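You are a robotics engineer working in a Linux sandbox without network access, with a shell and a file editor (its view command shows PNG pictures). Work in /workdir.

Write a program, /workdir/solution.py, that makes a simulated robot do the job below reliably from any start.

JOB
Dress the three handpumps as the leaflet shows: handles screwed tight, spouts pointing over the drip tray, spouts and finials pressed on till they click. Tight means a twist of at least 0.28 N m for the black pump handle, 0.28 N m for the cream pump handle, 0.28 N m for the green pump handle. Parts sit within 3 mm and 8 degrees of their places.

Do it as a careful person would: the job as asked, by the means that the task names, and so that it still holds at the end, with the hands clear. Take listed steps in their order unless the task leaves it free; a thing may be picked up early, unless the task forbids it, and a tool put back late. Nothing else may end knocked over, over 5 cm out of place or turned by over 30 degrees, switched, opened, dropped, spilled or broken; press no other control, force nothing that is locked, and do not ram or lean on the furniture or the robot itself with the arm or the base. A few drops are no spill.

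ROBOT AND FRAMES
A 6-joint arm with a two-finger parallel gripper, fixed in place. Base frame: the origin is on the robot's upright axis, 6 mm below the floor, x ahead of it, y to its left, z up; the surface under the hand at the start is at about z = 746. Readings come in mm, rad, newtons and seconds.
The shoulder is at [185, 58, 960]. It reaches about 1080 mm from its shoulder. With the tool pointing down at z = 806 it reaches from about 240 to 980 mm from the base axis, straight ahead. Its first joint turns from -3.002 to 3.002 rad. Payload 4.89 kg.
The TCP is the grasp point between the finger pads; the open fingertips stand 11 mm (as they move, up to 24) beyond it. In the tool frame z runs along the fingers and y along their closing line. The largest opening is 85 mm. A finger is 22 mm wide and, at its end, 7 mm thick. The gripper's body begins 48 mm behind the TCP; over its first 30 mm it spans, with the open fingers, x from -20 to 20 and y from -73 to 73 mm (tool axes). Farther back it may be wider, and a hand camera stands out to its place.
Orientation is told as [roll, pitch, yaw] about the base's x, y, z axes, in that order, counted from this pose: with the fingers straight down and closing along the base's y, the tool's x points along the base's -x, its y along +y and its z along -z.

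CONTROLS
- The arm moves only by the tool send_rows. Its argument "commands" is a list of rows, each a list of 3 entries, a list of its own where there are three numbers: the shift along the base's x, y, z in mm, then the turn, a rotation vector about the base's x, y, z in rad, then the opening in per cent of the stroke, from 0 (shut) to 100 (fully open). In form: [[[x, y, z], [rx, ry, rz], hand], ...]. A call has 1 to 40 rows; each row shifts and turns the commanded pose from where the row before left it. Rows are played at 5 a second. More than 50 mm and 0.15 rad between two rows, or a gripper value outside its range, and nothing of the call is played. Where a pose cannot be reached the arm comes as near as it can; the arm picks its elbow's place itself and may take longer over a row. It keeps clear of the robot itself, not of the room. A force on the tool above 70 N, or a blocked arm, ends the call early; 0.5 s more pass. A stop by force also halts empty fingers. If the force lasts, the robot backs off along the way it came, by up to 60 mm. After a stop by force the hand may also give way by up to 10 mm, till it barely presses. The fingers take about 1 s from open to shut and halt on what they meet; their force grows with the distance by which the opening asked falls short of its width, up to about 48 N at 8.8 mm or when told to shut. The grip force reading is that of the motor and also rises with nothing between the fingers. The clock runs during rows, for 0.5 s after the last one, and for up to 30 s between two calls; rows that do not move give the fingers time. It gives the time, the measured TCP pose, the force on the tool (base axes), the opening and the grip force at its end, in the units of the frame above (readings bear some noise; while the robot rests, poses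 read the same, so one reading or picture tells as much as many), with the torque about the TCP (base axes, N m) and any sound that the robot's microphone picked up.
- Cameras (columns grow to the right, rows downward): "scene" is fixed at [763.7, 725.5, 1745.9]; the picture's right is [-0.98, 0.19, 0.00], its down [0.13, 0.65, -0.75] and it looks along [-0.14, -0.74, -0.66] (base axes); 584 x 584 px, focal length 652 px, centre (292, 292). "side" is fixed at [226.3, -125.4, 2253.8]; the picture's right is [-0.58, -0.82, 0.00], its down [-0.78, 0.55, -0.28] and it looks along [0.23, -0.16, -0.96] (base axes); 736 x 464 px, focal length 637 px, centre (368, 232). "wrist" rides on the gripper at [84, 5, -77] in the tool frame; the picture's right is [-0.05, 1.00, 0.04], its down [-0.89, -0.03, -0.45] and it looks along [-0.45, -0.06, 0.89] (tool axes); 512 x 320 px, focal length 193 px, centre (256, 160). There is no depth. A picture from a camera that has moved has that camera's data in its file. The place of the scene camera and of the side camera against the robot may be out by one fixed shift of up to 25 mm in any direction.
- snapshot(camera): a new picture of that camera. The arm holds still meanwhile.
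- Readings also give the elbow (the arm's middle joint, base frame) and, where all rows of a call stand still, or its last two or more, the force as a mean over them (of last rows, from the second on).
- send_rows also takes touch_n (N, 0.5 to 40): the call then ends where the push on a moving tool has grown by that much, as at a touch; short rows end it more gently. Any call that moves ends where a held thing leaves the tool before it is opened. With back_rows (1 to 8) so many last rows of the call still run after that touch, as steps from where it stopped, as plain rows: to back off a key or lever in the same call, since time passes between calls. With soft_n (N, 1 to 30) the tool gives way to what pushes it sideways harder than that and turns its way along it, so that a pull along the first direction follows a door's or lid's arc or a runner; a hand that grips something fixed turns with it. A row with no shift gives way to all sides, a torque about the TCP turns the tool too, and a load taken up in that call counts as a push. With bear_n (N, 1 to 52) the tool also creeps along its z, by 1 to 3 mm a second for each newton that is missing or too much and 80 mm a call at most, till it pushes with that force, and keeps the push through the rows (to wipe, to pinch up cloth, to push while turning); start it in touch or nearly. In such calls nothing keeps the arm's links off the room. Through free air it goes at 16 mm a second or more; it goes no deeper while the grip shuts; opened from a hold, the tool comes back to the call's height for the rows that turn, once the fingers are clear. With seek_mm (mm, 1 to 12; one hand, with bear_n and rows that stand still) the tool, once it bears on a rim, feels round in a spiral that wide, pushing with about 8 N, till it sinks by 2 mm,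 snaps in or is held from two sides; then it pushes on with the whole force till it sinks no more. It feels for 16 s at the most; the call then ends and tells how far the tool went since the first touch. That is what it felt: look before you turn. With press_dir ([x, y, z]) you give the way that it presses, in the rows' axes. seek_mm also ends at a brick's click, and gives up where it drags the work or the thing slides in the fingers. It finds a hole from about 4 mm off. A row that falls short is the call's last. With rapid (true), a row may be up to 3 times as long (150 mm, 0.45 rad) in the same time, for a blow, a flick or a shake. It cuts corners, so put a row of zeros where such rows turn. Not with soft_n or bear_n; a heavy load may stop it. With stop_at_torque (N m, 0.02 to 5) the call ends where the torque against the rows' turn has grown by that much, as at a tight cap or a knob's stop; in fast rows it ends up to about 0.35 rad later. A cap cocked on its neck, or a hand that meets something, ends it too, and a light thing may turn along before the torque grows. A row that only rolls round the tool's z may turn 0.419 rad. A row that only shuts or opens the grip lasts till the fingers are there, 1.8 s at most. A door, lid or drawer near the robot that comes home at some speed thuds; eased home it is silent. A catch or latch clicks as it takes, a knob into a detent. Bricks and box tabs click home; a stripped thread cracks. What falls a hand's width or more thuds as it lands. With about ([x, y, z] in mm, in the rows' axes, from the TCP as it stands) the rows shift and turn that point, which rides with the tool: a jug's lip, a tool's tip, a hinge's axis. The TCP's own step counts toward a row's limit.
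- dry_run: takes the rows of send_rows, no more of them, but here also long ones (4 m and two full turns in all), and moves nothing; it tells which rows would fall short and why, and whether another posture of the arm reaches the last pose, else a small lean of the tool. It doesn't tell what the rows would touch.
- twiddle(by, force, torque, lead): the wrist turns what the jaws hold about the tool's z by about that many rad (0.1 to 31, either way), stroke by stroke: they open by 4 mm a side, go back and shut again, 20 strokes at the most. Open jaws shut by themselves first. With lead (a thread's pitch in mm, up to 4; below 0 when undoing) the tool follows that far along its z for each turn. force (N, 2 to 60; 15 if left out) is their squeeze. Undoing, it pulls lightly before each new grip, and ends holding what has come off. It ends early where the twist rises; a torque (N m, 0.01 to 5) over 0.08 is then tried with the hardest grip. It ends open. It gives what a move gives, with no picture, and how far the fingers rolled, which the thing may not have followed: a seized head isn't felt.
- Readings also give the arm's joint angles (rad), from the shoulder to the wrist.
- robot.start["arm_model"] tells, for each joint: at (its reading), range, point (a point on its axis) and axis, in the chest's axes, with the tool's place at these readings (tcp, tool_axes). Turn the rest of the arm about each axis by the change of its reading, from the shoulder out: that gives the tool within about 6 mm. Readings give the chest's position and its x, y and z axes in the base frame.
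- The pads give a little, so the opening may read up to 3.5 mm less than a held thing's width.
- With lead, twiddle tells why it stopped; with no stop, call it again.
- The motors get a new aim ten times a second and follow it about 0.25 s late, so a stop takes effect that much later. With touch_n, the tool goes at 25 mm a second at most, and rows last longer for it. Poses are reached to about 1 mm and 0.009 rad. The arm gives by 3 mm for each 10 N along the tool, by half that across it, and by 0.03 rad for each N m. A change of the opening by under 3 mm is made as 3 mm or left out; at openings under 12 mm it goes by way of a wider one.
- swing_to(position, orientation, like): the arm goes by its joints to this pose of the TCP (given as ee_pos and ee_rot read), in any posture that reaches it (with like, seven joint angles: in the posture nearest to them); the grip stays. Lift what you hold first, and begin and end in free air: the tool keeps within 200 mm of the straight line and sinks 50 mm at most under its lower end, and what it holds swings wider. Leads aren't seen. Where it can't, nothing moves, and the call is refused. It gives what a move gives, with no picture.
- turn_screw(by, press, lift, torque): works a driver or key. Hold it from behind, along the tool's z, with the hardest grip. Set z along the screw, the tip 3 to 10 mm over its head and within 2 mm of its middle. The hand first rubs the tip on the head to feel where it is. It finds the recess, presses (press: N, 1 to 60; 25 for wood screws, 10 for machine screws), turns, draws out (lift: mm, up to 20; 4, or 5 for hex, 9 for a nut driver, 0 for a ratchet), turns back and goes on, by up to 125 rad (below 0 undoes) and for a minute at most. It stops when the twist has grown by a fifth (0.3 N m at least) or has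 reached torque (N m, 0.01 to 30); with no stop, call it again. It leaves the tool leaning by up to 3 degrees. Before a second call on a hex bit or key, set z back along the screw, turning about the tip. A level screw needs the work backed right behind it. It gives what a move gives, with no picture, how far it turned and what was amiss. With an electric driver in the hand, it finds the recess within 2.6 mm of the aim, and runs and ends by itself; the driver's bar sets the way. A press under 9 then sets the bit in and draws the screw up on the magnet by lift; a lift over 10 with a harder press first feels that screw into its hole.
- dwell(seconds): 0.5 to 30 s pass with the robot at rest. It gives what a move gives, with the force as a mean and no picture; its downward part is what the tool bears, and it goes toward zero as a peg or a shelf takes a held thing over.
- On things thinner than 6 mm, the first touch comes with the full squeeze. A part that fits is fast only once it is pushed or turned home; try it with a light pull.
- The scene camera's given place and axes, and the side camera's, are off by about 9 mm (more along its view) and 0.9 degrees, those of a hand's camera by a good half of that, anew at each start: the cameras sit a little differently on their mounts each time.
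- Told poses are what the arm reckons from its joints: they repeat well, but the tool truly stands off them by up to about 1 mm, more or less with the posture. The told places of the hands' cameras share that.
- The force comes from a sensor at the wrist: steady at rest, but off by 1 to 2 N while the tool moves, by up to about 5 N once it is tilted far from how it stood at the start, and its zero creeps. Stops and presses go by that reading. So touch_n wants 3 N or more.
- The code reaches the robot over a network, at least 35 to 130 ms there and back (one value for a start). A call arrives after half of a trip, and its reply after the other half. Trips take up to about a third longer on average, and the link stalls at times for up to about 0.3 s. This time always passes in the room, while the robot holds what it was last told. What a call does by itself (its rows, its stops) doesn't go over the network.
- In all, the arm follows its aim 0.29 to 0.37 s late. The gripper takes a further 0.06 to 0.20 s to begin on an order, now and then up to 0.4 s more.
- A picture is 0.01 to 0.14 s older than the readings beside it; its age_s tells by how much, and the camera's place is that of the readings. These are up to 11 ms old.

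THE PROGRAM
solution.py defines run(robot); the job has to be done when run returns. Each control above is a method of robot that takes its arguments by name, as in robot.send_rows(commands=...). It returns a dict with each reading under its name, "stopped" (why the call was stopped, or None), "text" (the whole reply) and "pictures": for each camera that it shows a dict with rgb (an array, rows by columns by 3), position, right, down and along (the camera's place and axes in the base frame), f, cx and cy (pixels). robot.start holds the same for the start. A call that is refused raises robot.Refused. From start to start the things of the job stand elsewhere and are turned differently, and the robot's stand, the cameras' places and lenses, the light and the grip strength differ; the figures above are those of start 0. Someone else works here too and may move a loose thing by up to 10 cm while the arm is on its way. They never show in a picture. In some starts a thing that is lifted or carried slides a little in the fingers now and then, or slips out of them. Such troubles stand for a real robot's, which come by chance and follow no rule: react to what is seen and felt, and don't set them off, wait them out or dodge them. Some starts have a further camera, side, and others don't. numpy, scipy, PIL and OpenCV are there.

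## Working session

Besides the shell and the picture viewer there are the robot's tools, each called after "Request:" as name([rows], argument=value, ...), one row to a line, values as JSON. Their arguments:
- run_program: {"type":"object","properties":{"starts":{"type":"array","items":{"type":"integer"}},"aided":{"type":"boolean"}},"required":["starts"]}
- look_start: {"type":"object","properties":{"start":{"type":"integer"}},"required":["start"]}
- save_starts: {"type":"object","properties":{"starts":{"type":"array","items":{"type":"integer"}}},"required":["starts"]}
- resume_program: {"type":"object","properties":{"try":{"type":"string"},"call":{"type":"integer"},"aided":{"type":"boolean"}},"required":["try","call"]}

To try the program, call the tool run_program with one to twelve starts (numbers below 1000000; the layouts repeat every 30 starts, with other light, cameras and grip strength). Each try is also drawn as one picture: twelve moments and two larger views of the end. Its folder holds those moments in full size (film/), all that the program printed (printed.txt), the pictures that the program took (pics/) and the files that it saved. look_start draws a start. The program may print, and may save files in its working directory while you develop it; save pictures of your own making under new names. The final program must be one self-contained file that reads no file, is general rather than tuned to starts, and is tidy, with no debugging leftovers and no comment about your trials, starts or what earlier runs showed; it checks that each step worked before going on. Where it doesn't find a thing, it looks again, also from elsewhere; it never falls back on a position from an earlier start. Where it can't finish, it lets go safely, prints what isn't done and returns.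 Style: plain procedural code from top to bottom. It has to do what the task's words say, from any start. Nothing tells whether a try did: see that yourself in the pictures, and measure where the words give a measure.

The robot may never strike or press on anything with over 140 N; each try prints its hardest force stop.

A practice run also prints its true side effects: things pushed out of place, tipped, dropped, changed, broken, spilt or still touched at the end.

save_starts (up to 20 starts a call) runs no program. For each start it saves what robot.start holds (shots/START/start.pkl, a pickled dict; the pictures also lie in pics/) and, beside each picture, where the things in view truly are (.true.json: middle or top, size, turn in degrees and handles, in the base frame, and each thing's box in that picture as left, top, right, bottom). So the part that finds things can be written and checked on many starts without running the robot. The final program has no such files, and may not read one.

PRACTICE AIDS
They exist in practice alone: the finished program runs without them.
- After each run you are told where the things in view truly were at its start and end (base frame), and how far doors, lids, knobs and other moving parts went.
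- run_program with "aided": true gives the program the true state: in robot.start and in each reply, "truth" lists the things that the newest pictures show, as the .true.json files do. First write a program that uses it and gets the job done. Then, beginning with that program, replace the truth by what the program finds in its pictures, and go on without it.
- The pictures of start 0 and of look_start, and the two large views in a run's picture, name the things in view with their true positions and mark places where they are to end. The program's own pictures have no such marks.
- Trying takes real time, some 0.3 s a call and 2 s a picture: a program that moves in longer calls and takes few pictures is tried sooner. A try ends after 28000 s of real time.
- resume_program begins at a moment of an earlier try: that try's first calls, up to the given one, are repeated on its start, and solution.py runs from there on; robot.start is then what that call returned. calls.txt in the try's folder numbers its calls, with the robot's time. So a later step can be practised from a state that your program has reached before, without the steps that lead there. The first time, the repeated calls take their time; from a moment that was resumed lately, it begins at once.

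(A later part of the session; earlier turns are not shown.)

```bash
cd /workdir && ls && wc -l src/* *.py
```

```text
ba.py
e1.py
e2.py
m0.py
meas.pkl
meas.py
ortho0.py
pics
runs
sheet.py
shots
solution.py
src
start0
t.py
v
xlib.py
  168 src/a_shapes.py
  145 src/b_fit.py
  147 src/d_arm.py
   59 src/x_exp.py
   35 ba.py
   23 e1.py
   28 e2.py
   46 m0.py
   80 meas.py
   19 ortho0.py
    7 sheet.py
  547 solution.py
   21 t.py
   37 xlib.py
 1362 total
```

```bash
cd /workdir && cat src/a_shapes.py src/b_fit.py
```

```text
"""Dress the three handpumps as the leaflet shows.

Every thing is a set of convex solids whose outline is fitted to the hand camera's pictures.
Grips and paths are chosen against these models. Lengths are in mm, poses are 4 x 4 matrices.
"""
import itertools

import cv2
import numpy as np
from scipy import ndimage
from scipy.spatial import ConvexHull
from scipy.spatial.transform import Rotation

X, Y, Z = np.eye(3)
DEG = np.pi / 180
PUMPS = (-110, 0, 110)
PEGS = (-95, 0, 95)


# ---------------------------------------------------------------- poses

def unit(v):
    return v / (np.linalg.norm(v, axis=-1, keepdims=True) + 1e-12)


def turn(rotvec):
    return Rotation.from_rotvec(rotvec).as_matrix()


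def turn_between(a, b):
    """The rotation vector that takes pose a to pose b."""
    return Rotation.from_matrix(b[:3, :3] @ a[:3, :3].T).as_rotvec()


def pose(at=(0, 0, 0), rot=np.eye(3)):
    out = np.eye(4)
    out[:3, :3], out[:3, 3] = rot, at
    return out


def inverse(p):
    return pose(-p[:3, 3] @ p[:3, :3], p[:3, :3].T)


def carry(p, points):
    return np.asarray(points, float) @ p[:3, :3].T + p[:3, 3]


def shifted(p, by):
    return pose(p[:3, 3] + by, p[:3, :3])


def turned(p, rotvec, about):
    rot = turn(rotvec)
    return pose(about - rot @ about, rot) @ p


def heading(v):
    return np.arctan2(v[1], v[0])


def wrap(angle):
    return (angle + np.pi) % (2 * np.pi) - np.pi


# ---------------------------------------------------------------- shapes

def box(colour, xs, ys, zs):
    return colour, np.array(list(itertools.product(xs, ys, zs)), float), True


def lathe(colour, profile, x=0, y=0, creased=True):
    """A round solid from (radius, height) pairs."""
    a = np.arange(24) * np.pi / 12
    return colour, np.vstack([np.c_[x + r * np.cos(a), y + r * np.sin(a), z + 0 * a] for r, z in profile]), creased


def tube(colour, radius, path):
    """Solids along a path in the y-z plane, given as (y, z, bend) points."""
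    a = np.arange(12) * np.pi / 6
    rings = [np.c_[np.cos(a), np.sin(a) * np.cos(b), -np.sin(a) * np.sin(b)] * radius + [0, y, z] for y, z, b in path]
    return [(colour, np.vstack(pair), False) for pair in zip(rings, rings[1:])]


def walls(colour, x, y, thick, zs, y0=0):
    return ([box(colour, (-x, x), (y0 + k * y, y0 + k * (y - thick)), zs) for k in (-1, 1)]
            + [box(colour, (k * x, k * (x - thick)), (y0 - y, y0 + y), zs) for k in (-1, 1)])


def solids_of(kind, colour):
    """The solids of a thing at its nominal size, standing on z = 0."""
    if kind == "plinth":
        out = [box("varnish", (-167.7, 167.7), (-38.3, 75.3), (0.7, 27)), box("varnish", (-156, 156), (85, 156.5), (0, 4))]
        out += walls("varnish", 156.7, 36, 5.5, (0, 14), 120.8)
        for x in PUMPS:
            out += [lathe("brass", [(17.8, 28), (17.9, 72.7)], x), box("steel", (x - 6.5, x + 6.5), (-6.5, 6.5), (72.5, 89)),
                    lathe("steel", [(4.9, 89), (4.9, 133)], x), lathe("brass", [(11.8, 28), (12, 48)], x, 55),
                    lathe("hole", [(5, 47.9), (5, 48.1)], x, 55)]
        return out + [box("brass", (k * 167, k * 191), (-11.7, 11.7), (0, 3)) for k in (-1, 1)]
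    if kind == "spout rack":
        return [box("wood", (-136.5, 187.5), (-25, 25), (0, 12))] + [lathe("wood", [(13, 12), (13, 32)], x) for x in PUMPS]
    if kind == "peg board":
        return ([box("wood", (-135, 135), (-25, 25), (0, 12)), box("wood", (-20, 20), (-35.5, 35.5), (0, 12))]
                + [lathe("wood", [(4.2, 12), (4, 30)], x) for x in PEGS])
    if kind == "leaflet":
        sheet = [(x, y + d, z) for x in (-233.5, 233.5) for y, z in ((0, 0), (166, 289)) for d in (0, 2)]
        return [("paper", np.array(sheet, float), True)]
    if kind == "tray":
        return [box("steel", (-149, 149), (-28, 28), (0, 2))] + walls("steel", 150, 29, 2, (0, 21.7))
    if kind == "grid":
        return [box("black", (-144, 144), (-24, 24), (0, 15))] + [lathe("black", [(5.5, 15), (6.5, 29.5)], x) for x in (-55, 55)]
    if kind == "spout":
        arch = [(32 - 32 * np.cos(b), 131 + 32 * np.sin(b), b) for b in np.linspace(0, np.pi, 11)]
        nut = np.array([(9.6 * np.cos(a), 9.6 * np.sin(a), z) for a in np.arange(6) * np.pi / 3 for z in (18, 36)])
        return (tube("steel", 5, [(0, 36, 0)] + arch + [(64, 85, np.pi)])
                + [lathe("steel", [(4.5, 0), (4.5, 18)]), ("steel", nut, True), lathe("black", [(5.5, 65), (7.5, 69), (7.5, 85)], 0, 64)])
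    if kind == "collar":
        return [lathe("brass", [(27, 0), (27, 9)]), lathe("brass", [(27, 9), (22.5, 16)]), lathe("hole", [(18.7, 15.9), (18.7, 16.1)])]
    if kind == "ferrule":
        return [lathe("brass", [(12.8, 0), (12.8, 27.7)]), lathe("hole", [(5.4, 27.8), (5.4, 28)])]
    if kind == "finial":
        return [lathe("brass", [(12.3, 0), (12.3, 12), (11.6, 17), (9.5, 22.5), (6, 27), (2, 29)])]
    if kind == "clip":
        edge = [(16, 0), (33, 20), (33, 62), (20, 74)]
        plate = np.array([(k * x, y, z) for x, z in edge for k in (-1, 1) for y in (-37.3, -33.7)], float)
        return [(colour, plate, True), box("brass", (-12.7, 12.7), (-12.7, 12.7), (0, 16)),
                box("hole", (-7.2, 7.2), (-7.2, 7.2), (15.9, 16.1)), box("brass", (-8, 8), (-34, -12.7), (0, 3.5))]
    return [lathe("brass", [(12.8, 0), (12.8, 22)]), lathe(colour, [(12, 22), (12.6, 50)], creased=False),
            lathe(colour, [(12.6, 50), (15.2, 78)], creased=False), lathe("brass", [(15.5, 78), (15.7, 80)]),
            lathe(colour, [(15.4, 80), (17.9, 106), (19, 126), (17, 139), (11.5, 153.5)]), lathe("brass", [(19.2, 124), (19.2, 126)]),
            lathe("brass", [(4.3, 153.5), (4.3, 164.5)]), lathe("hole", [(5.3, -0.1), (5.3, 0.1)])]


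def edge_samples(corners, hull, creased, step):
    """Rows of (point, direction, the normals of both faces, is a crease) along a solid's edges."""
    face, k = np.nonzero(hull.neighbors > np.arange(len(hull.neighbors))[:, None])
    n1, n2 = hull.equations[face, :3], hull.equations[hull.neighbors[face, k], :3]
    a, b = corners[hull.simplices[face, (k + 1) % 3]], corners[hull.simplices[face, (k + 2) % 3]]
    flat, length = (n1 * n2).sum(1), np.linalg.norm(b - a, axis=1)
    count = np.maximum(1, np.round(length / step)).astype(int) * ((flat < 0.9999) & (length > 0.6) & (creased | (flat > 0.7)))
    i = np.repeat(np.arange(len(count)), count)
    t = (np.arange(len(i)) - (np.cumsum(count) - count)[i] + 0.5) / count[i]
    return np.c_[a[i] + (b - a)[i] * t[:, None], (b - a)[i] / count[i, None], n1[i], n2[i], flat[i] < 0.7]


def skin_samples(corners, hull, step):
    """Points on a solid's surface, about a step apart."""
    points = []
    for a, b, c in corners[hull.simplices]:
        n = int(max(np.linalg.norm(b - a), np.linalg.norm(c - a), np.linalg.norm(c - b)) / step * 1.5) + 1
        u, v = np.nonzero(np.add.outer(np.arange(n + 1), np.arange(n + 1)) <= n)
        points.append(a + np.outer(u / n, b - a) + np.outer(v / n, c - a))
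    points = np.vstack([corners] + points)
    return points[np.unique(np.floor(points / step).astype(int) @ [1, 1000, 1000000], return_index=True)[1]]


def make_shape(kind, colour):
    solids = solids_of(kind, colour)
    hulls = [ConvexHull(corners) for _, corners, _ in solids]
    corners = np.vstack([s[1] for s in solids])
    middle = (corners.min(0) + corners.max(0)) / 2
    radius = np.linalg.norm(corners - middle, axis=1).max()
    planes = [np.unique(h.equations.round(5), axis=0) for h in hulls]
    edges = [edge_samples(s[1], h, s[2], 2 + radius / 60) for s, h in zip(solids, hulls)]
    skin = [skin_samples(s[1], h, 3 + radius / 100) for s, h in zip(solids, hulls)]
    return dict(solids=solids, corners=corners, middle=middle, radius=radius, edges=np.vstack(edges), skin=np.vstack(skin),
                edge_solid=np.repeat(np.arange(len(solids)), [len(e) for e in edges]),
                planes=np.vstack(planes).astype(np.float32), first=np.cumsum([0] + [len(p) for p in planes[:-1]]))


# ---------------------------------------------------------------- fitting outlines to pictures

WORLD = dict(table=0.0, size=1.0, things=[], shapes={}, views=[], mount=np.eye(4))


def make_thing(kind, colour=None, at=None):
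    if (kind, colour) not in WORLD["shapes"]:
        WORLD["shapes"][kind, colour] = make_shape(kind, colour)
    return dict(kind=kind, colour=colour, shape=WORLD["shapes"][kind, colour], pose=at)


def spot(thing, points):
    """Points of a thing's nominal shape in the base frame."""
    return carry(thing["pose"], np.asarray(points) * WORLD["size"])


def middle(thing):
    return spot(thing, thing["shape"]["middle"])


def camera(view):
    return view["told"] @ WORLD["mount"] if view["on_hand"] else view["told"]


def project(view, points):
    """Pixels and depths of points."""
    local = carry(inverse(camera(view)), points)
    return local[..., :2] * (view["f"] / np.maximum(local[..., 2:], 1.0)) + view["centre"], local[..., 2]


def sample(image, pixels):
    """Values of an image at a grid of pixels; zero outside."""
    return cv2.remap(image, np.clip(pixels, -9, 9999).astype(np.float32), None, cv2.INTER_LINEAR)


def hidden_by(thing, eye, points):
    """Which points the thing hides from the eye."""
    back, shape = inverse(thing["pose"]), thing["shape"]
    eye, points = carry(back, eye) / WORLD["size"], carry(back, points) / WORLD["size"]
    rays = points - eye
    near = np.linalg.norm(np.cross(unit(rays), shape["middle"] - eye), axis=1) < shape["radius"]
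    out = np.zeros(len(points), bool)
    if near.any():
        normals = shape["planes"][:, :3]
        rate = normals @ rays[near].T.astype(np.float32) + np.float32(1e-6)
        t = -(normals @ eye + shape["planes"][:, 3] + 0.3).astype(np.float32)[:, None] / rate
        enter = np.maximum.reduceat(np.where(rate < 0, t, 0), shape["first"])
        leave = np.minimum.reduceat(np.where(rate > 0, t, 1), shape["first"])
        out[near] = (np.maximum(enter, 0) < np.minimum(leave, 1)).any(0)
    return out


def outline(thing, view, others):
    """Indices of the thing's edge samples that a picture should show."""
    edges, eye = thing["shape"]["edges"], camera(view)[:3, 3]
    sight = carry(inverse(thing["pose"]), eye) / WORLD["size"] - edges[:, :3]
    a, b = (sight * edges[:, 6:9]).sum(1) > 0, (sight * edges[:, 9:12]).sum(1) > 0
    index = np.flatnonzero((a != b) | (a & b & (edges[:, 12] > 0)))
    index = index[sample(view["free"], project(view, spot(thing, edges[index, :3]))[0][None])[0] > 0.99]
    for other in [thing] + others:
        if len(index):
            index = index[~hidden_by(other, eye, spot(thing, edges[index, :3]))]
    return index


def edge_offsets(thing, view, index, reach):
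    """For outline samples: the points, how their pixels move with them, the way to the nearest edge, its clarity, their length."""
    edges = thing["shape"]["edges"][index]
    points = spot(thing, edges[:, :3])
    pixels, depth = project(view, points)
    along = project(view, spot(thing, edges[:, :3] + edges[:, 3:6]))[0] - pixels
    normal = unit(along)[:, ::-1] * [1, -1]
    steps = np.arange(-int(2 * reach) - 2, int(2 * reach) + 3) / 2
    line = pixels[:, None] + steps[:, None] * normal[:, None]
    gx, gy = sample(view["gx"], line), sample(view["gy"], line)
    nx, ny = normal[:, 0, None, None].astype(np.float32), normal[:, 1, None, None].astype(np.float32)
    across = np.linalg.norm(gx * nx + gy * ny, axis=2)
    clear = np.maximum(across - np.linalg.norm(gx * ny - gy * nx, axis=2), 0)
    peak = (across[:, 1:-1] >= across[:, :-2]) & (across[:, 1:-1] > across[:, 2:])
    merit = peak * np.sqrt(clear[:, 1:-1]) * np.exp(-(steps[1:-1] / reach) ** 2)
    rows, best = np.arange(len(index)), merit.argmax(1) + 1
    low, top, high = across[rows, best - 1], across[rows, best], across[rows, best + 1]
    offset = steps[best] + np.clip(0.25 * (high - low) / np.maximum(2 * top - low - high, 1e-6), -0.3, 0.3)
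    clarity = clear[rows, best] ** 2 * peak[rows, best - 1]
    slant = -(normal * (pixels - view["centre"])).sum(1)
    slope = (np.c_[normal * view["f"], slant] / depth[:, None]) @ camera(view)[:3, :3].T
    return points, slope, offset, clarity / (clarity + 0.04 ** 2), np.minimum(np.linalg.norm(along, axis=1), 3)


def make_view(picture, on_hand):
    axes = Rotation.from_matrix(np.stack([picture["right"], picture["down"], picture["along"]], 1)).as_matrix()
    rgb = np.asarray(picture["rgb"], np.float32)
    mixed = rgb @ np.array([[0.3, 0.9, -0.55], [0.55, 0, 1.1], [0.15, -0.9, -0.55]], np.float32)
    mixed = cv2.GaussianBlur(mixed, (0, 0), 0.6)
    light = 8 * (cv2.GaussianBlur(mixed[..., 0], (0, 0), 6)[..., None] + 30)
    return dict(rgb=rgb, told=pose(picture["position"], axes), on_hand=on_hand, f=picture["f"],
                centre=np.array([picture["cx"], picture["cy"]]) - 0.5, free=np.pad(np.ones(np.array(rgb.shape[:2]) - 8, np.float32), 4),
                gx=cv2.Sobel(mixed, -1, 1, 0) / light, gy=cv2.Sobel(mixed, -1, 0, 1) / light)


def neighbours(thing):
    return [t for t in WORLD["things"] if t is not thing and t["pose"] is not None]


def robust_step(jacobian, offset, weight, scale, sigma, so_far):
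    """A least-squares step that discounts outliers and stays within about sigma of where the fit began."""
    step = np.zeros(len(sigma))
    for _ in range(4):
        w = weight / (1 + ((offset - jacobian @ step) / scale) ** 2)
        step = np.linalg.solve(jacobian.T @ (jacobian * w[:, None]) + np.diag(sigma ** -2),
                               jacobian.T @ (w * offset) - so_far / sigma ** 2)
    return step


def fit(thing, views, slack, reaches=(5, 4, 3, 2, 1.5), frame=None, others=None):
    """Move a thing till its outline lies on the pictures' edges. Slack is (mm, mm, mm, deg, deg, deg) in the frame's axes."""
    frame = pose(middle(thing)) if frame is None else frame
    others = neighbours(thing) if others is None else others
    axes, centre, first = frame[:3, :3], frame[:3, 3], thing["pose"]
    sigma, moved = np.maximum(slack, 1e-3) * [1, 1, 1, DEG, DEG, DEG], np.zeros(6)
    for n, reach in enumerate(reaches):
        if n % 2 == 0:
            shown = [(view, outline(thing, view, others)) for view in views]
        found = [edge_offsets(thing, view, index, reach) for view, index in shown if len(index) > 4]
        if not found:
            return
        points, slope, offset, clarity, length = (np.concatenate(a) for a in zip(*found))
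        jacobian = np.c_[slope @ axes, np.cross(points - centre - axes @ moved[:3], slope) @ axes]
        moved += robust_step(jacobian, offset, clarity * length / reach, reach / 3, sigma, moved)
        thing["pose"] = shifted(turned(first, axes @ moved[3:], centre), axes @ moved[:3])


def edge_match(thing, views, others=None):
    """The share of the thing's outline that lies on an edge, and how many pixels of outline are in view."""
    others = neighbours(thing) if others is None else others
    good = total = 0.0
    for view in views:
        index = outline(thing, view, others)
        if len(index) > 4:
            _, _, offset, clarity, length = edge_offsets(thing, view, index, 2)
            good += (length * clarity * np.exp(-(offset / 1.2) ** 2)).sum()
            total += length.sum()
    return good / (total + 10), total
```

```bash
cd /workdir && cat src/d_arm.py src/x_exp.py e2.py
```

```text
# ---------------------------------------------------------------- the arm and the hand

ARM = dict(robot=None, tool=None, aim=None, width=85.0, order=100.0, reply=None, held=None, grip=None)


def learn_arm(robot):
    model, chest = robot.start["arm_model"], np.array(robot.start["chest position"])
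    p, side = np.array(model["point"]), np.array(model["axis"][1])
    flat = p - np.outer(p @ side, side)
    ARM.update(robot=robot, base=chest + p[0], side=(p[5] - p[0]) @ side, limits=np.delete(model["range"], 2, 0),
               upper=np.linalg.norm(flat[3] - flat[1]), fore=np.linalg.norm(flat[4] - flat[3]),
               crank=abs((p[6] - p[5]) @ model["axis"][5]), hand=(model["tcp"] - p[5]) @ model["axis"][6])
    note(robot.start)


def posture(tool):
    """The joint angles for a pose, how much more the arm could stretch, and points from the wrist to the elbow."""
    z = tool[:3, 2]
    wrist = tool[:3, 3] - ARM["hand"] * z - ARM["base"]
    pan = heading(wrist) - np.arcsin(min(ARM["side"] / np.hypot(wrist[0], wrist[1]), 1))
    out, side = np.array([np.cos(pan), np.sin(pan), 0]), np.array([-np.sin(pan), np.cos(pan), 0])
    crank = unit(Z * (z @ out) - out * z[2])
    end = wrist - ARM["crank"] * crank
    a, b, span = ARM["upper"], ARM["fore"], np.hypot(end @ out, end[2])
    bend = np.arccos(np.clip((span ** 2 - a ** 2 - b ** 2) / (2 * a * b), -1, 1))
    lift = np.arctan2(end @ out, end[2]) - np.arctan2(b * np.sin(bend), a + b * np.cos(bend))
    angles = np.array([pan, lift, bend, lift + bend + np.arctan2(crank[2], crank @ out), np.arccos(np.clip(z @ side, -1, 1)),
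                       np.arctan2(crank @ tool[:3, 1], -crank @ tool[:3, 0])])
    elbow = a * (np.sin(lift) * out + np.cos(lift) * Z)
    return angles, a + b - span, ARM["base"] + np.array([wrist, end - 20 * crank, end - (ARM["side"] + 10) * side, elbow])


def reachable(tool, spare=8):
    angles, stretch, links = posture(tool)
    return bool(stretch > spare and np.all((angles > ARM["limits"][:, 0] + 0.1) & (angles < ARM["limits"][:, 1] - 0.1))
                and 0.35 < angles[4] < 2.8 and angles[3] > 0.5 and np.hypot(*(links[0] - ARM["base"])[:2]) > 230)


def fingertip(width):
    """How far the fingertips stand beyond the TCP."""
    return 24 - 13.2 * (max(width - 8, 0) / 77) ** 2.4


def hand_boxes(width):
    """The half of the hand at y > 0: rows of middle, half sizes and turn about x, in the tool frame."""
    h, tip = width / 2, fingertip(width)
    rows = [(0, h + 3.5, tip - 19, 11, 3.5, 19, 0), (0, h + 10, tip - 22, 7.5, 3, 16, 0)]
    joints = np.array([(13, -77), (h + 6.5, tip - 44), (h + 25, tip - 46), (min(55 + h / 3, 62), -62 - 0.56 * h)])
    for a, b, half in zip(joints, joints[1:], (19.5, 14, 14)):
        rows.append((0, *(a + b) / 2, half, np.linalg.norm(b - a) / 2 + 5, 6.5, heading(b - a)))
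    return np.array(rows + [(0, 0, -75, 16, 19, 26.5, 0), (0, 0, -85, 22, 50, 16, 0), (-42, 0, -103, 12, 20, 19, 0),
                            (83, 0, -96, 18, 16, 20, 0), (52, 0, -115, 16, 7, 12, 0)])


def hand_corners(width):
    rows = hand_boxes(width)
    signs = np.array(list(itertools.product((-1, 1), repeat=3)))
    half = np.array([r[:3] + (signs * r[3:6]) @ turn(X * r[6]).T for r in rows])
    return np.stack([half, half * [1, -1, 1]], 1)


def hand_gaps(tool, width, cloud):
    """The gap between each box of the hand and the points; the last entry is that of the wrist and the forearm."""
    local = (cloud - tool[:3, 3]) @ tool[:3, :3]
    arm = np.hypot(np.maximum(np.hypot(local[:, 0], local[:, 1]) - 39, 0), np.maximum(np.abs(local[:, 2] + 200) - 102, 0)).min(initial=99)
    links = posture(tool)[2]
    high = cloud[cloud[:, 2] > links[:, 2].min() - 100]
    for a, b in zip(links, links[1:]):
        t = np.clip((high - a) @ (b - a) / ((b - a) @ (b - a)), 0, 1)
        arm = min(arm, np.linalg.norm(high - a - np.outer(t, b - a), axis=1).min(initial=999) - 55)
    arm = min(arm, links[:, 2].min() - WORLD["table"] - 60)
    x, y, z = local[(np.abs(local - [22, 0, -50]) < [115, 110, 115]).all(1)].astype(np.float32).T
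    cx, cy, cz, hx, hy, hz, a = hand_boxes(width).astype(np.float32).T[..., None]
    y, z = np.abs(y) - cy, z - cz
    dx, dy, dz = np.abs(x - cx) - hx, np.abs(y * np.cos(a) + z * np.sin(a)) - hy, np.abs(z * np.cos(a) - y * np.sin(a)) - hz
    gaps = (np.sqrt(np.maximum(dx, 0) ** 2 + np.maximum(dy, 0) ** 2 + np.maximum(dz, 0) ** 2)
            + np.minimum(np.maximum(np.maximum(dx, dy), dz), 0))
    return np.append(gaps.min(1, initial=35), arm)


def hand_pose(at, facing, lean=0.0):
    """The tool pointing down, its camera looking toward a heading, and the fingers leaning that way."""
    return pose(at, turn(Z * facing) @ turn(-Y * lean) @ np.diag([-1.0, 1.0, -1.0]))


def note(reply):
    tool = pose(reply["ee_pos"], Rotation.from_euler("xyz", reply["ee_rot"]).as_matrix() @ np.diag([-1.0, 1.0, -1.0]))
    ARM.update(tool=tool, aim=tool, width=reply["grip_width"], reply=reply)
    if ARM["held"] is not None:
        ARM["held"]["pose"] = tool @ ARM["grip"]
    return reply


def route(a, b, step=45):
    """Poses from a to b, one for each row, that go round the robot and keep the last joint within its range."""
    pa, pb = a[:3, 3] - ARM["base"], b[:3, 3] - ARM["base"]
    roll_a, roll_b = posture(a)[0][5], posture(b)[0][5]
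    count = int(np.linalg.norm(pb - pa) / step) + 1
    while True:
        poses = [a]
        for t in np.arange(1, count + 1) / count:
            at = pa + t * (pb - pa)
            at[:2] *= (np.hypot(*pa[:2]) * (1 - t) + np.hypot(*pb[:2]) * t) / np.hypot(*at[:2])
            z = unit(a[:3, 2] * (1 - t) + b[:3, 2] * t)
            x = unit(np.cross(poses[-1][:3, 1], z))
            p = pose(ARM["base"] + at, np.stack([x, np.cross(z, x), z], 1))
            poses.append(p @ pose(rot=turn(Z * (roll_a + t * (roll_b - roll_a) - posture(p)[0][5]))))
        excess = max(max(np.linalg.norm(q[:3, 3] - p[:3, 3]) / step, np.linalg.norm(turn_between(p, q)) / 0.145)
                     for p, q in zip(poses, poses[1:]))
        if excess <= 1 or count > 200:
            return poses[1:]
        count = int(count * excess) + 1


def play(poses, **options):
    """Send the tool through the poses; a stop ends it."""
    for k in range(0, len(poses), 40):
        chain = [ARM["aim"]] + poses[k:k + 40]
        rows = [[(q[:3, 3] - p[:3, 3]).round(3).tolist(), turn_between(p, q).round(5).tolist(), ARM["order"]]
                for p, q in zip(chain, chain[1:])]
        reply = note(ARM["robot"].send_rows(commands=rows, **options))
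        if reply["stopped"] or "bear_n" in options:
            break
        ARM["aim"] = chain[-1]
    return reply


def move(target, step=45, rest=0, **options):
    return play(route(ARM["aim"], target, step) + [target] * rest, **options)


def jaws(width):
    ARM["order"] = float(np.clip(width / 0.85, 0, 100))
    return play([ARM["aim"]] * 2)


def snap():
    """A picture from the hand's camera, with the fingers masked."""
    view = make_view(ARM["robot"].snapshot(camera="wrist")["pictures"]["wrist"], True)
    mask = np.zeros(view["free"].shape, np.uint8)
    for corners in hand_corners(ARM["width"])[:5].reshape(-1, 8, 3):
        pixels = project(view, carry(ARM["tool"], corners))[0]
        cv2.fillConvexPoly(mask, cv2.convexHull(pixels.round().astype(np.int32)), 1)
    view["free"][cv2.dilate(mask, np.ones((7, 7))) > 0] = 0
    return view

import pickle,time
np.set_printoptions(suppress=True,linewidth=170,precision=2)
def say(tag):
    r=ARM['reply'];skip=('clock','ee_','ft_force','wrist_t','grip_w','grasp_f','joint','elbow','chest')
    print(tag,'t',r['clock'],'p',r['ee_pos'],'F',r['ft_force'],'T',r['wrist_torque'],'w',r['grip_width'],r['grasp_force'],[l[:110] for l in r['text'].split('\n') if not l.startswith(skip+('mean',))],[k for k in r if k not in KEYS]);KEYS.update(r)
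N=[0];KEYS=set()
def draw(view,things,name):
    im=cv2.resize(view['rgb']*(.7+.3*view['free'][...,None]),None,fx=2,fy=2,interpolation=cv2.INTER_CUBIC).clip(0,255).astype(np.uint8)
    for t in things:
        i=outline(t,view,neighbours(t))
        for p in project(view,spot(t,t['shape']['edges'][i,:3]))[0]: im[int(p[1]*2+1),int(p[0]*2+1)]=(0,255,255)
    N[0]+=1;cv2.imwrite('d%02d_%s.png'%(N[0],name),im[...,::-1])
def setup(robot):
    learn_arm(robot)
    WORLD.update(mount=pose([2.97,-1.9,.2],turn(np.array([.95,1.2,3.8])/1000)),size=286/300,table=746.3)
    names=[(k,None) for k in ['plinth','spout rack','peg board','tray','grid']+['collar']*2+['ferrule']*3+['finial']*3]+[('clip',c) for c in('red','blue','yellow')]+[('handle',c) for c in('black','cream','green')]+[('spout',None)]*3
    WORLD['things']=[make_thing(k,c,p) for (k,c),p in zip(names,pickle.load(open('/workdir/meas.pkl','rb')))]
    return WORLD['things']
def at_h(p,h): return shifted(p,Z*(h-p[2,3]))
def go(t,h=1030):
    a=ARM['aim'];play(route(a,at_h(a,h))+route(at_h(a,h),at_h(t,h))+route(at_h(t,h),t)+[t])
def tipat(p,facing,lean,w,back=0):
    t=hand_pose(p,facing,lean*DEG);return shifted(t,-t[:3,2]*(fingertip(w)-back))
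def pick(t,g,op,h=1030,lift=40):
    ARM['order']=op/.85;go(shifted(g,Z*30),h);move(g,10,1);say('at '+t['kind']);jaws(0);say('shut')
    ARM.update(held=t,grip=inverse(ARM['tool'])@t['pose']);move(shifted(g,Z*lift),10);say('lifted')
def inhand(name):
    t=ARM['held'];v=snap();g=ARM['grip']
    fit(t,[v],(2,1,1,1,3,1 if t['kind']!='spout' else 3),(6,5,4,3,2,1.5),ARM['tool']@pose([0,0,15]))
    ARM['grip']=inverse(ARM['tool'])@t['pose'];print('  inhand',g[:3,3],'->',ARM['grip'][:3,3],turn_between(g,ARM['grip'])/DEG,edge_match(t,[v]))
    draw(v,[t,WORLD['things'][0]],name)
def tool_for(p): return p@inverse(ARM['grip'])
def rel(t): 
    r=inverse(WORLD['things'][0]['pose'])@t['pose'];print('  rel',t['kind'],r[:3,3]/WORLD['size'],turn_between(np.eye(4),r)/DEG)
def letgo(op):
    t=ARM['held'];rel(t);ARM['held']=None;jaws(op);say('open');move(shifted(ARM['aim'],Z*50),15,1);say('up')
    v=snap();fit(t,[v],(.5,.5,5,1,1,2));rel(t);draw(v,[t],'after')
def seek(n,mm=3):
    play([ARM['aim']]*5,bear_n=n,seek_mm=mm,press_dir=[0,0,-1]);say('seek');rel(ARM['held'])

def truth(name):
    r=ARM['robot'].snapshot(camera='scene');print('  TRUTH',[(t['centre'],t['yaw'],t['tilt']) for t in r['truth'] if name in t['name']])
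def down(d,f=4,step=2):
    move(shifted(ARM['aim'],-Z*d),step,touch_n=f);say('down');rel(ARM['held']) if ARM['held'] else 0
def press(ds=(4,8,12,16,19)):
    a=ARM['aim']
    for d in ds:
        r=move(shifted(a,-Z*d),2,1);say('press')
        if 'click' in r['text']: break
    move(a,4,1);say('eased')
def height(t): return (t['pose'][2,3]-WORLD['table'])/WORLD['size']
def insert(goal,entry,name,h=1100):
    T=ARM['held'];s=WORLD['size'];g0=(goal[2,3]-WORLD['table'])/s
    go(tool_for(shifted(goal,Z*(entry[0]-g0+12)*s)),h);inhand(name);move(tool_for(shifted(goal,Z*(entry[0]-g0+3)*s)),4,1);rel(T)
    for k in range(3):
        down((height(T)-g0+2)*s)
        if height(T)<g0+3: break
        seek(8)
def run(robot):
    th=setup(robot);P=th[0];s=WORLD['size'];back=heading(P['pose'][:3,1])
    slot=lambda x,y,z:P['pose']@pose(np.array([x,y,z])*s)
    def spun(goal,facing):
        t=tool_for(goal);return turned(goal,Z*(facing-heading(np.cross(t[:3,1],Z))),goal[:3,3])
    T=th[3];pick(T,tipat(spot(T,[0,28,9]),heading(-T['pose'][:3,0]),0,2),25)
    goal=slot(0,121,4);go(tool_for(shifted(goal,Z*30)));inhand('tray');move(tool_for(shifted(goal,Z*14)),8,1)
    down(20);letgo(16)
    T=th[4];pick(T,tipat(spot(T,[-55,0,18]),heading(T['pose'][:3,1]),0,11),30)
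    goal=slot(0,121,6);go(tool_for(shifted(goal,Z*35)));inhand('grid');move(tool_for(shifted(goal,Z*26)),8,1)
    down(30);letgo(25)
    for n,(k,z,lean,off) in enumerate([(0,65,30,-40),(2,65,30,40),(1,135,0,0)]):
        T=th[19+k];g=tipat(spot(T,[0,0,9])+Z*(z-9)*s,heading(T['pose'][:3,1])+off*DEG,lean,10,16)
        pick(T,g,30)
        insert(slot(PUMPS[n],55,30),[48],'spout');press();rel(T)
        letgo(30)
        if n==0: truth('spout')
    T=th[5];pick(T,tipat(spot(T,[0,0,7])+[1,0,0],0,25,51),68)
    insert(spun(slot(-110,0,27),back),[133],'collar');letgo(66)
    T=th[13];pick(T,tipat(spot(T,[0,-35.5,44]),heading(-T['pose'][:3,0]),0,4),25)
    insert(slot(-110,0,73),[133],'clip');letgo(20)
    T=th[7];pick(T,tipat(spot(T,[0,0,8]),back+1.2,0,25),42)
    insert(spun(slot(-110,0,89),back),[133],'ferrule');letgo(40)
    truth('')
    T=th[16];ax=T['pose'][:3,2];g=tipat(spot(T,[0,0,100]),heading(-ax),25,33,10);pick(T,g,50,lift=60)
    goal=spun(slot(-110,0,127),back-.9);print(posture(tool_for(goal)))
    insert(goal,[133],'handle');letgo(60);truth('black')
    go(at_h(ARM['aim'],1120),1120)
```

```bash
cd /workdir && ls runs runs/006_start0 runs/006_start0/film start0/pics; tail -30 runs/006_start0/printed.txt | cut -c1-330
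```

```text
runs:
003_start0
004_start0
005_start0
006_start0

runs/006_start0:
calls.txt
d01_tray.png
d02_after.png
d03_grid.png
d04_after.png
d05_spout.png
d06_after.png
d07_spout.png
d08_after.png
d09_spout.png
d10_after.png
d11_collar.png
d12_after.png
d13_clip.png
d14_after.png
d15_ferrule.png
d16_after.png
d17_handle.png
d18_after.png
film
film.png
pics
printed.txt
solution.py

runs/006_start0/film:
00_0s.png
01_24s.png
02_46s.png
03_73s.png
04_87s.png
05_106s.png
06_156s.png
07_185s.png
08_219s.png
09_261s.png
10_299s.png
11_325s.png

start0/pics:
000_scene.json
000_scene.png
000_side.json
000_side.png
000_wrist.json
000_wrist.png
up t 275.3 p [578.0, -270.9, 933.5] F [-0.1, 0.2, -0.3] T [-0.05, 0.0, -0.03] w 20.0 0.0 [] []
  rel clip [-107.65   -0.55   76.79] [ 1.88  0.   -2.13]
at ferrule t 280.5 p [756.1, -272.2, 777.8] F [-0.3, -0.1, 0.8] T [-0.01, -0.04, 0.0] w 41.9 0.1 [] []
shut t 282.1 p [756.1, -272.1, 777.9] F [-0.1, 0.4, 0.7] T [-0.07, -0.01, 0.01] w 23.6 47.4 [] []
lifted t 283.8 p [756.9, -272.3, 817.7] F [-0.1, 0.3, -1.1] T [-0.04, -0.02, -0.03] w 23.6 48.1 [] []
  inhand [ 0.29 -0.3  31.6 ] -> [-0.06  0.69 32.66] [0.22 0.54 0.01] (np.float64(0.7790283368142681), np.float64(129.5854974637331))
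  rel ferrule [-110.77    0.55  135.05] [-0.04  0.24 57.39]
down t 295.6 p [604.9, -293.9, 864.6] F [-0.5, -0.3, 0.6] T [-0.01, -0.1, -0.01] w 23.2 48.0 ['stopped in row 23: the force on the tool changed by as much as was asked; the commanded pose now lies on the r'] ['stopped in row 23']
  rel ferrule [-110.6     0.83   89.84] [-0.04  0.24 57.39]
  rel ferrule [-110.6     0.83   89.84] [-0.04  0.24 57.39]
open t 296.8 p [604.9, -293.9, 864.6] F [-0.3, -0.2, 0.2] T [0.0, -0.06, -0.01] w 40.3 0.2 [] []
up t 298.5 p [604.8, -293.7, 915.2] F [-0.2, 0.2, 0.1] T [-0.05, -0.03, 0.0] w 40.3 0.1 [] []
  rel ferrule [-110.97    0.69   89.62] [ 0.38 -0.3  57.38]
  TRUTH [([626.0, -448.0, 762.0], -130.0, 0), ([625.0, -449.0, 770.0], -130.0, 0), ([632.0, -89.0, 753.0], -122.0, 0), ([595.0, -287.0, 852.0], -130.0, 0), ([662.0, 51.0, 759.0], 115.0, 0), ([604.0, -294.0, 782.0], -173.0, 0), ([184.0, -548.0, 781.0], -93.0, 0), ([830.0, -344.0, 759.0], -92.0, 0), ([1009.0, -313.0, 753.0], -149.
at handle t 305.9 p [668.9, -144.8, 804.1] F [1.1, 19.2, 51.6] T [-6.35, 3.88, -1.38] w 50.4 0.0 ['stops so far: 1, the hardest at 70 N'] ['stops so far']
shut t 307.9 p [668.0, -143.9, 803.8] F [3.3, 28.1, 54.8] T [-6.18, 3.65, -1.59] w 0.0 37.6 ['stops so far: 1, the hardest at 70 N'] []
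lifted t 309.6 p [660.2, -151.3, 811.6] F [3.7, 9.3, 4.1] T [-1.04, 0.52, -0.3] w 0.0 38.4 ['stops so far: 1, the hardest at 70 N', 'stopped in row 4: the held thing left the tool; the commanded pose is now the measured one'] []
(array([-0.98,  0.92,  0.86,  0.64,  1.01,  0.29]), np.float64(74.51607081130021), array([[ 595.85, -560.53, 1041.52],
       [ 568.13, -519.06, 1150.63],
       [ 453.08, -605.96, 1132.44],
       [ 248.59, -282.01, 1216.1 ]]))
  inhand [-68.19   9.46  69.69] -> [-69.44  10.39  69.46] [-0.27 -0.03 -0.52] (np.float64(0.14705682032352035), np.float64(425.2027955313963))
  rel handle [-108.38    4.22  134.11] [ -0.58  -3.23 130.3 ]
down t 319.9 p [599.5, -333.4, 957.8] F [2.4, 3.6, -0.2] T [-0.25, 0.05, 0.49] w 0.0 38.4 ['stops so far: 1, the hardest at 70 N'] []
  rel handle [-108.3     4.29  125.82] [ -0.58  -3.23 130.3 ]
  rel handle [-108.3     4.29  125.82] [ -0.58  -3.23 130.3 ]
open t 321.7 p [599.5, -333.4, 957.8] F [2.3, 3.7, -0.1] T [-0.28, 0.06, 0.5] w 59.9 0.1 ['stops so far: 1, the hardest at 70 N'] []
up t 323.4 p [599.6, -332.8, 1007.6] F [2.0, 3.3, -0.7] T [-0.16, 0.0, 0.44] w 59.9 0.0 ['stops so far: 1, the hardest at 70 N'] []
  rel handle [-108.92    1.98  119.27] [ -0.89  -1.26 130.25]
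  TRUTH [([675.0, -140.0, 761.0], 159.0, 87)]
```

View /workdir/start0/pics/000_scene.png

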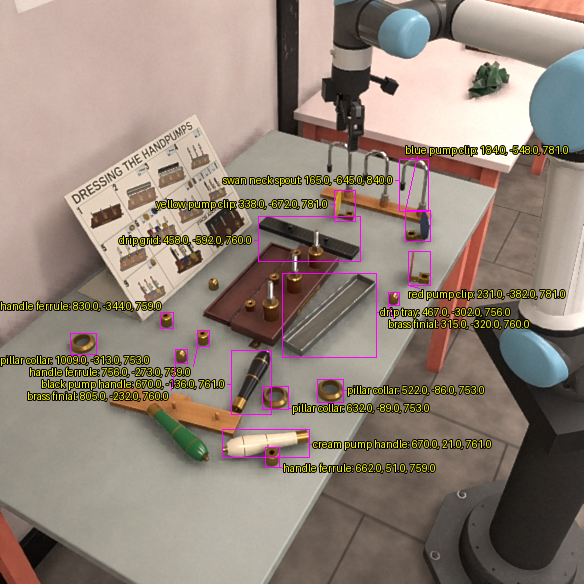

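```bash
cd /workdir && grep -n "" runs/006_start0/printed.txt | sed -n 22,52p | cut -c1-260; sed -n 112,135p runs/006_start0/calls.txt | cut -c1-150
```

```text
22:shut t 56.7 p [139.8, -621.5, 828.9] F [-1.1, -0.7, -0.1] T [0.05, -0.03, -0.01] w 9.5 47.9 [] []
23:lifted t 58.3 p [139.7, -621.9, 869.5] F [-0.9, 0.4, -1.5] T [-0.07, -0.06, 0.02] w 9.5 48.3 [] []
24:  inhand [30.47 -0.22 60.94] -> [33.73  2.24 59.89] [-0.02  2.04  1.89] (np.float64(0.31504967740579604), np.float64(186.73682293719423))
25:  rel spout [-109.86   54.51   51.21] [ 0.22  0.17 -0.39]
26:down t 67.7 p [641.1, -322.7, 859.2] F [-1.0, 0.1, 1.2] T [0.03, -0.07, 0.05] w 9.5 47.5 ['stopped in row 5: the force on the tool changed by as much as was asked; the commanded pose now lies on the ro'] ['stopped in row 5']
27:  rel spout [-109.87   54.36   46.49] [ 0.22  0.17 -0.39]
28:seek t 73.4 p [643.9, -322.5, 845.6] F [-1.2, -0.1, 1.6] T [-0.03, -0.18, 0.07] w 9.5 47.5 ['the tool went since the first touch: [2.9, 0.3, -13.5]', 'stopped in row 5: it sank and bears again, or is held from two sides; the commanded pose is now the measur
29:  rel spout [-112.57   53.46   32.06] [-2.18  0.64  0.33]
30:down t 74.5 p [643.9, -322.5, 845.6] F [-1.0, -0.2, 1.4] T [0.06, -0.11, 0.04] w 9.5 48.3 ['stopped in row 2: the force on the tool changed by as much as was asked; the commanded pose now lies on the ro'] ['stopped in row 2']
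31:  rel spout [-112.65   53.34   32.05] [-2.27  0.71  0.33]
32:press t 76.0 p [644.1, -322.4, 845.4] F [-2.2, -0.1, 8.6] T [-0.01, -0.13, 0.05] w 9.5 47.7 [] []
33:press t 77.4 p [644.4, -322.4, 845.4] F [-3.8, 0.4, 14.9] T [-0.04, -0.12, 0.07] w 9.5 47.7 [] []
34:press t 78.9 p [644.7, -321.7, 845.5] F [-5.4, 1.0, 23.4] T [-0.04, 0.03, 0.03] w 9.5 47.9 [] []
35:press t 80.3 p [644.8, -321.6, 845.4] F [-6.9, 0.9, 32.2] T [0.05, 0.11, 0.06] w 9.5 47.7 [] []
36:press t 81.6 p [644.8, -321.7, 845.3] F [-8.0, 1.4, 37.7] T [0.01, 0.18, 0.11] w 9.5 47.9 [] []
37:eased t 83.5 p [644.7, -321.8, 845.8] F [-1.6, -0.1, 1.0] T [0.01, -0.13, 0.06] w 9.5 47.7 [] []
38:  rel spout [-113.76   53.51   32.26] [-2.27  0.71  0.33]
39:  rel spout [-113.76   53.51   32.26] [-2.27  0.71  0.33]
40:open t 84.9 p [644.7, -321.8, 845.8] F [-1.8, 0.0, 0.3] T [0.0, -0.17, 0.08] w 30.1 0.1 [] []
41:up t 86.5 p [644.7, -322.1, 896.5] F [-1.4, 0.0, -0.6] T [-0.06, -0.13, 0.05] w 30.1 0.1 [] []
42:  rel spout [-111.67   53.01   31.96] [-3.02  0.63  4.25]
43:  TRUTH [([670.0, -346.0, 856.0], -124.0, 3)]
44:at spout t 93.4 p [305.1, -753.8, 852.2] F [8.5, -1.7, 45.3] T [0.96, 1.78, -0.29] w 30.4 0.9 [] []
45:shut t 99.2 p [304.3, -751.8, 851.5] F [7.1, 2.7, 45.2] T [1.88, 2.09, -0.5] w 24.8 47.6 [] []
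46:lifted t 100.9 p [303.6, -751.5, 869.2] F [1.9, 2.4, -1.9] T [-0.12, 0.05, -0.12] w 9.5 47.7 [] []
47:  inhand [38.91 -3.69 82.72] -> [40.51 -1.68 82.58] [-0.45  0.71  2.32] (np.float64(0.21973546678989558), np.float64(250.43002001028384))
48:  rel spout [-0.37 55.37 52.41] [-0.05  0.04 -0.  ]
49:down t 108.8 p [572.5, -405.2, 888.1] F [0.8, 0.9, 0.1] T [-0.13, 0.03, -0.06] w 9.5 47.9 ['stopped in row 3: the force on the tool changed by as much as was asked; the commanded pose now lies on the ro'] ['stopped in row 3']
50:  rel spout [-0.25 55.34 52.41] [-0.01  0.    0.09]
51:seek t 126.1 p [573.0, -407.8, 887.8] F [3.0, 3.7, 4.7] T [-0.01, -0.03, -0.12] w 9.5 48.1 ['the tool went since the first touch: [0.6, -2.9, -0.3]'] []
52:  rel spout [ 1.16 57.67 52.11] [ 0.06  0.26 -1.03]
112 280.5 s send_rows
113 282.1 s send_rows
114 283.8 s send_rows
115 288.9 s send_rows
116 288.9 s snapshot
117 290.2 s send_rows
118 295.6 s send_rows
119 296.8 s send_rows
120 298.5 s send_rows
121 298.5 s snapshot
122 298.6 s snapshot
123 303.9 s send_rows
124 305.9 s send_rows
125 307.9 s send_rows
126 309.6 s send_rows
127 316.9 s send_rows
128 316.9 s snapshot
129 318.2 s send_rows
130 319.9 s send_rows
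131 321.7 s send_rows
132 323.4 s send_rows
133 323.4 s snapshot
134 323.5 s snapshot
135 325.4 s send_rows
```

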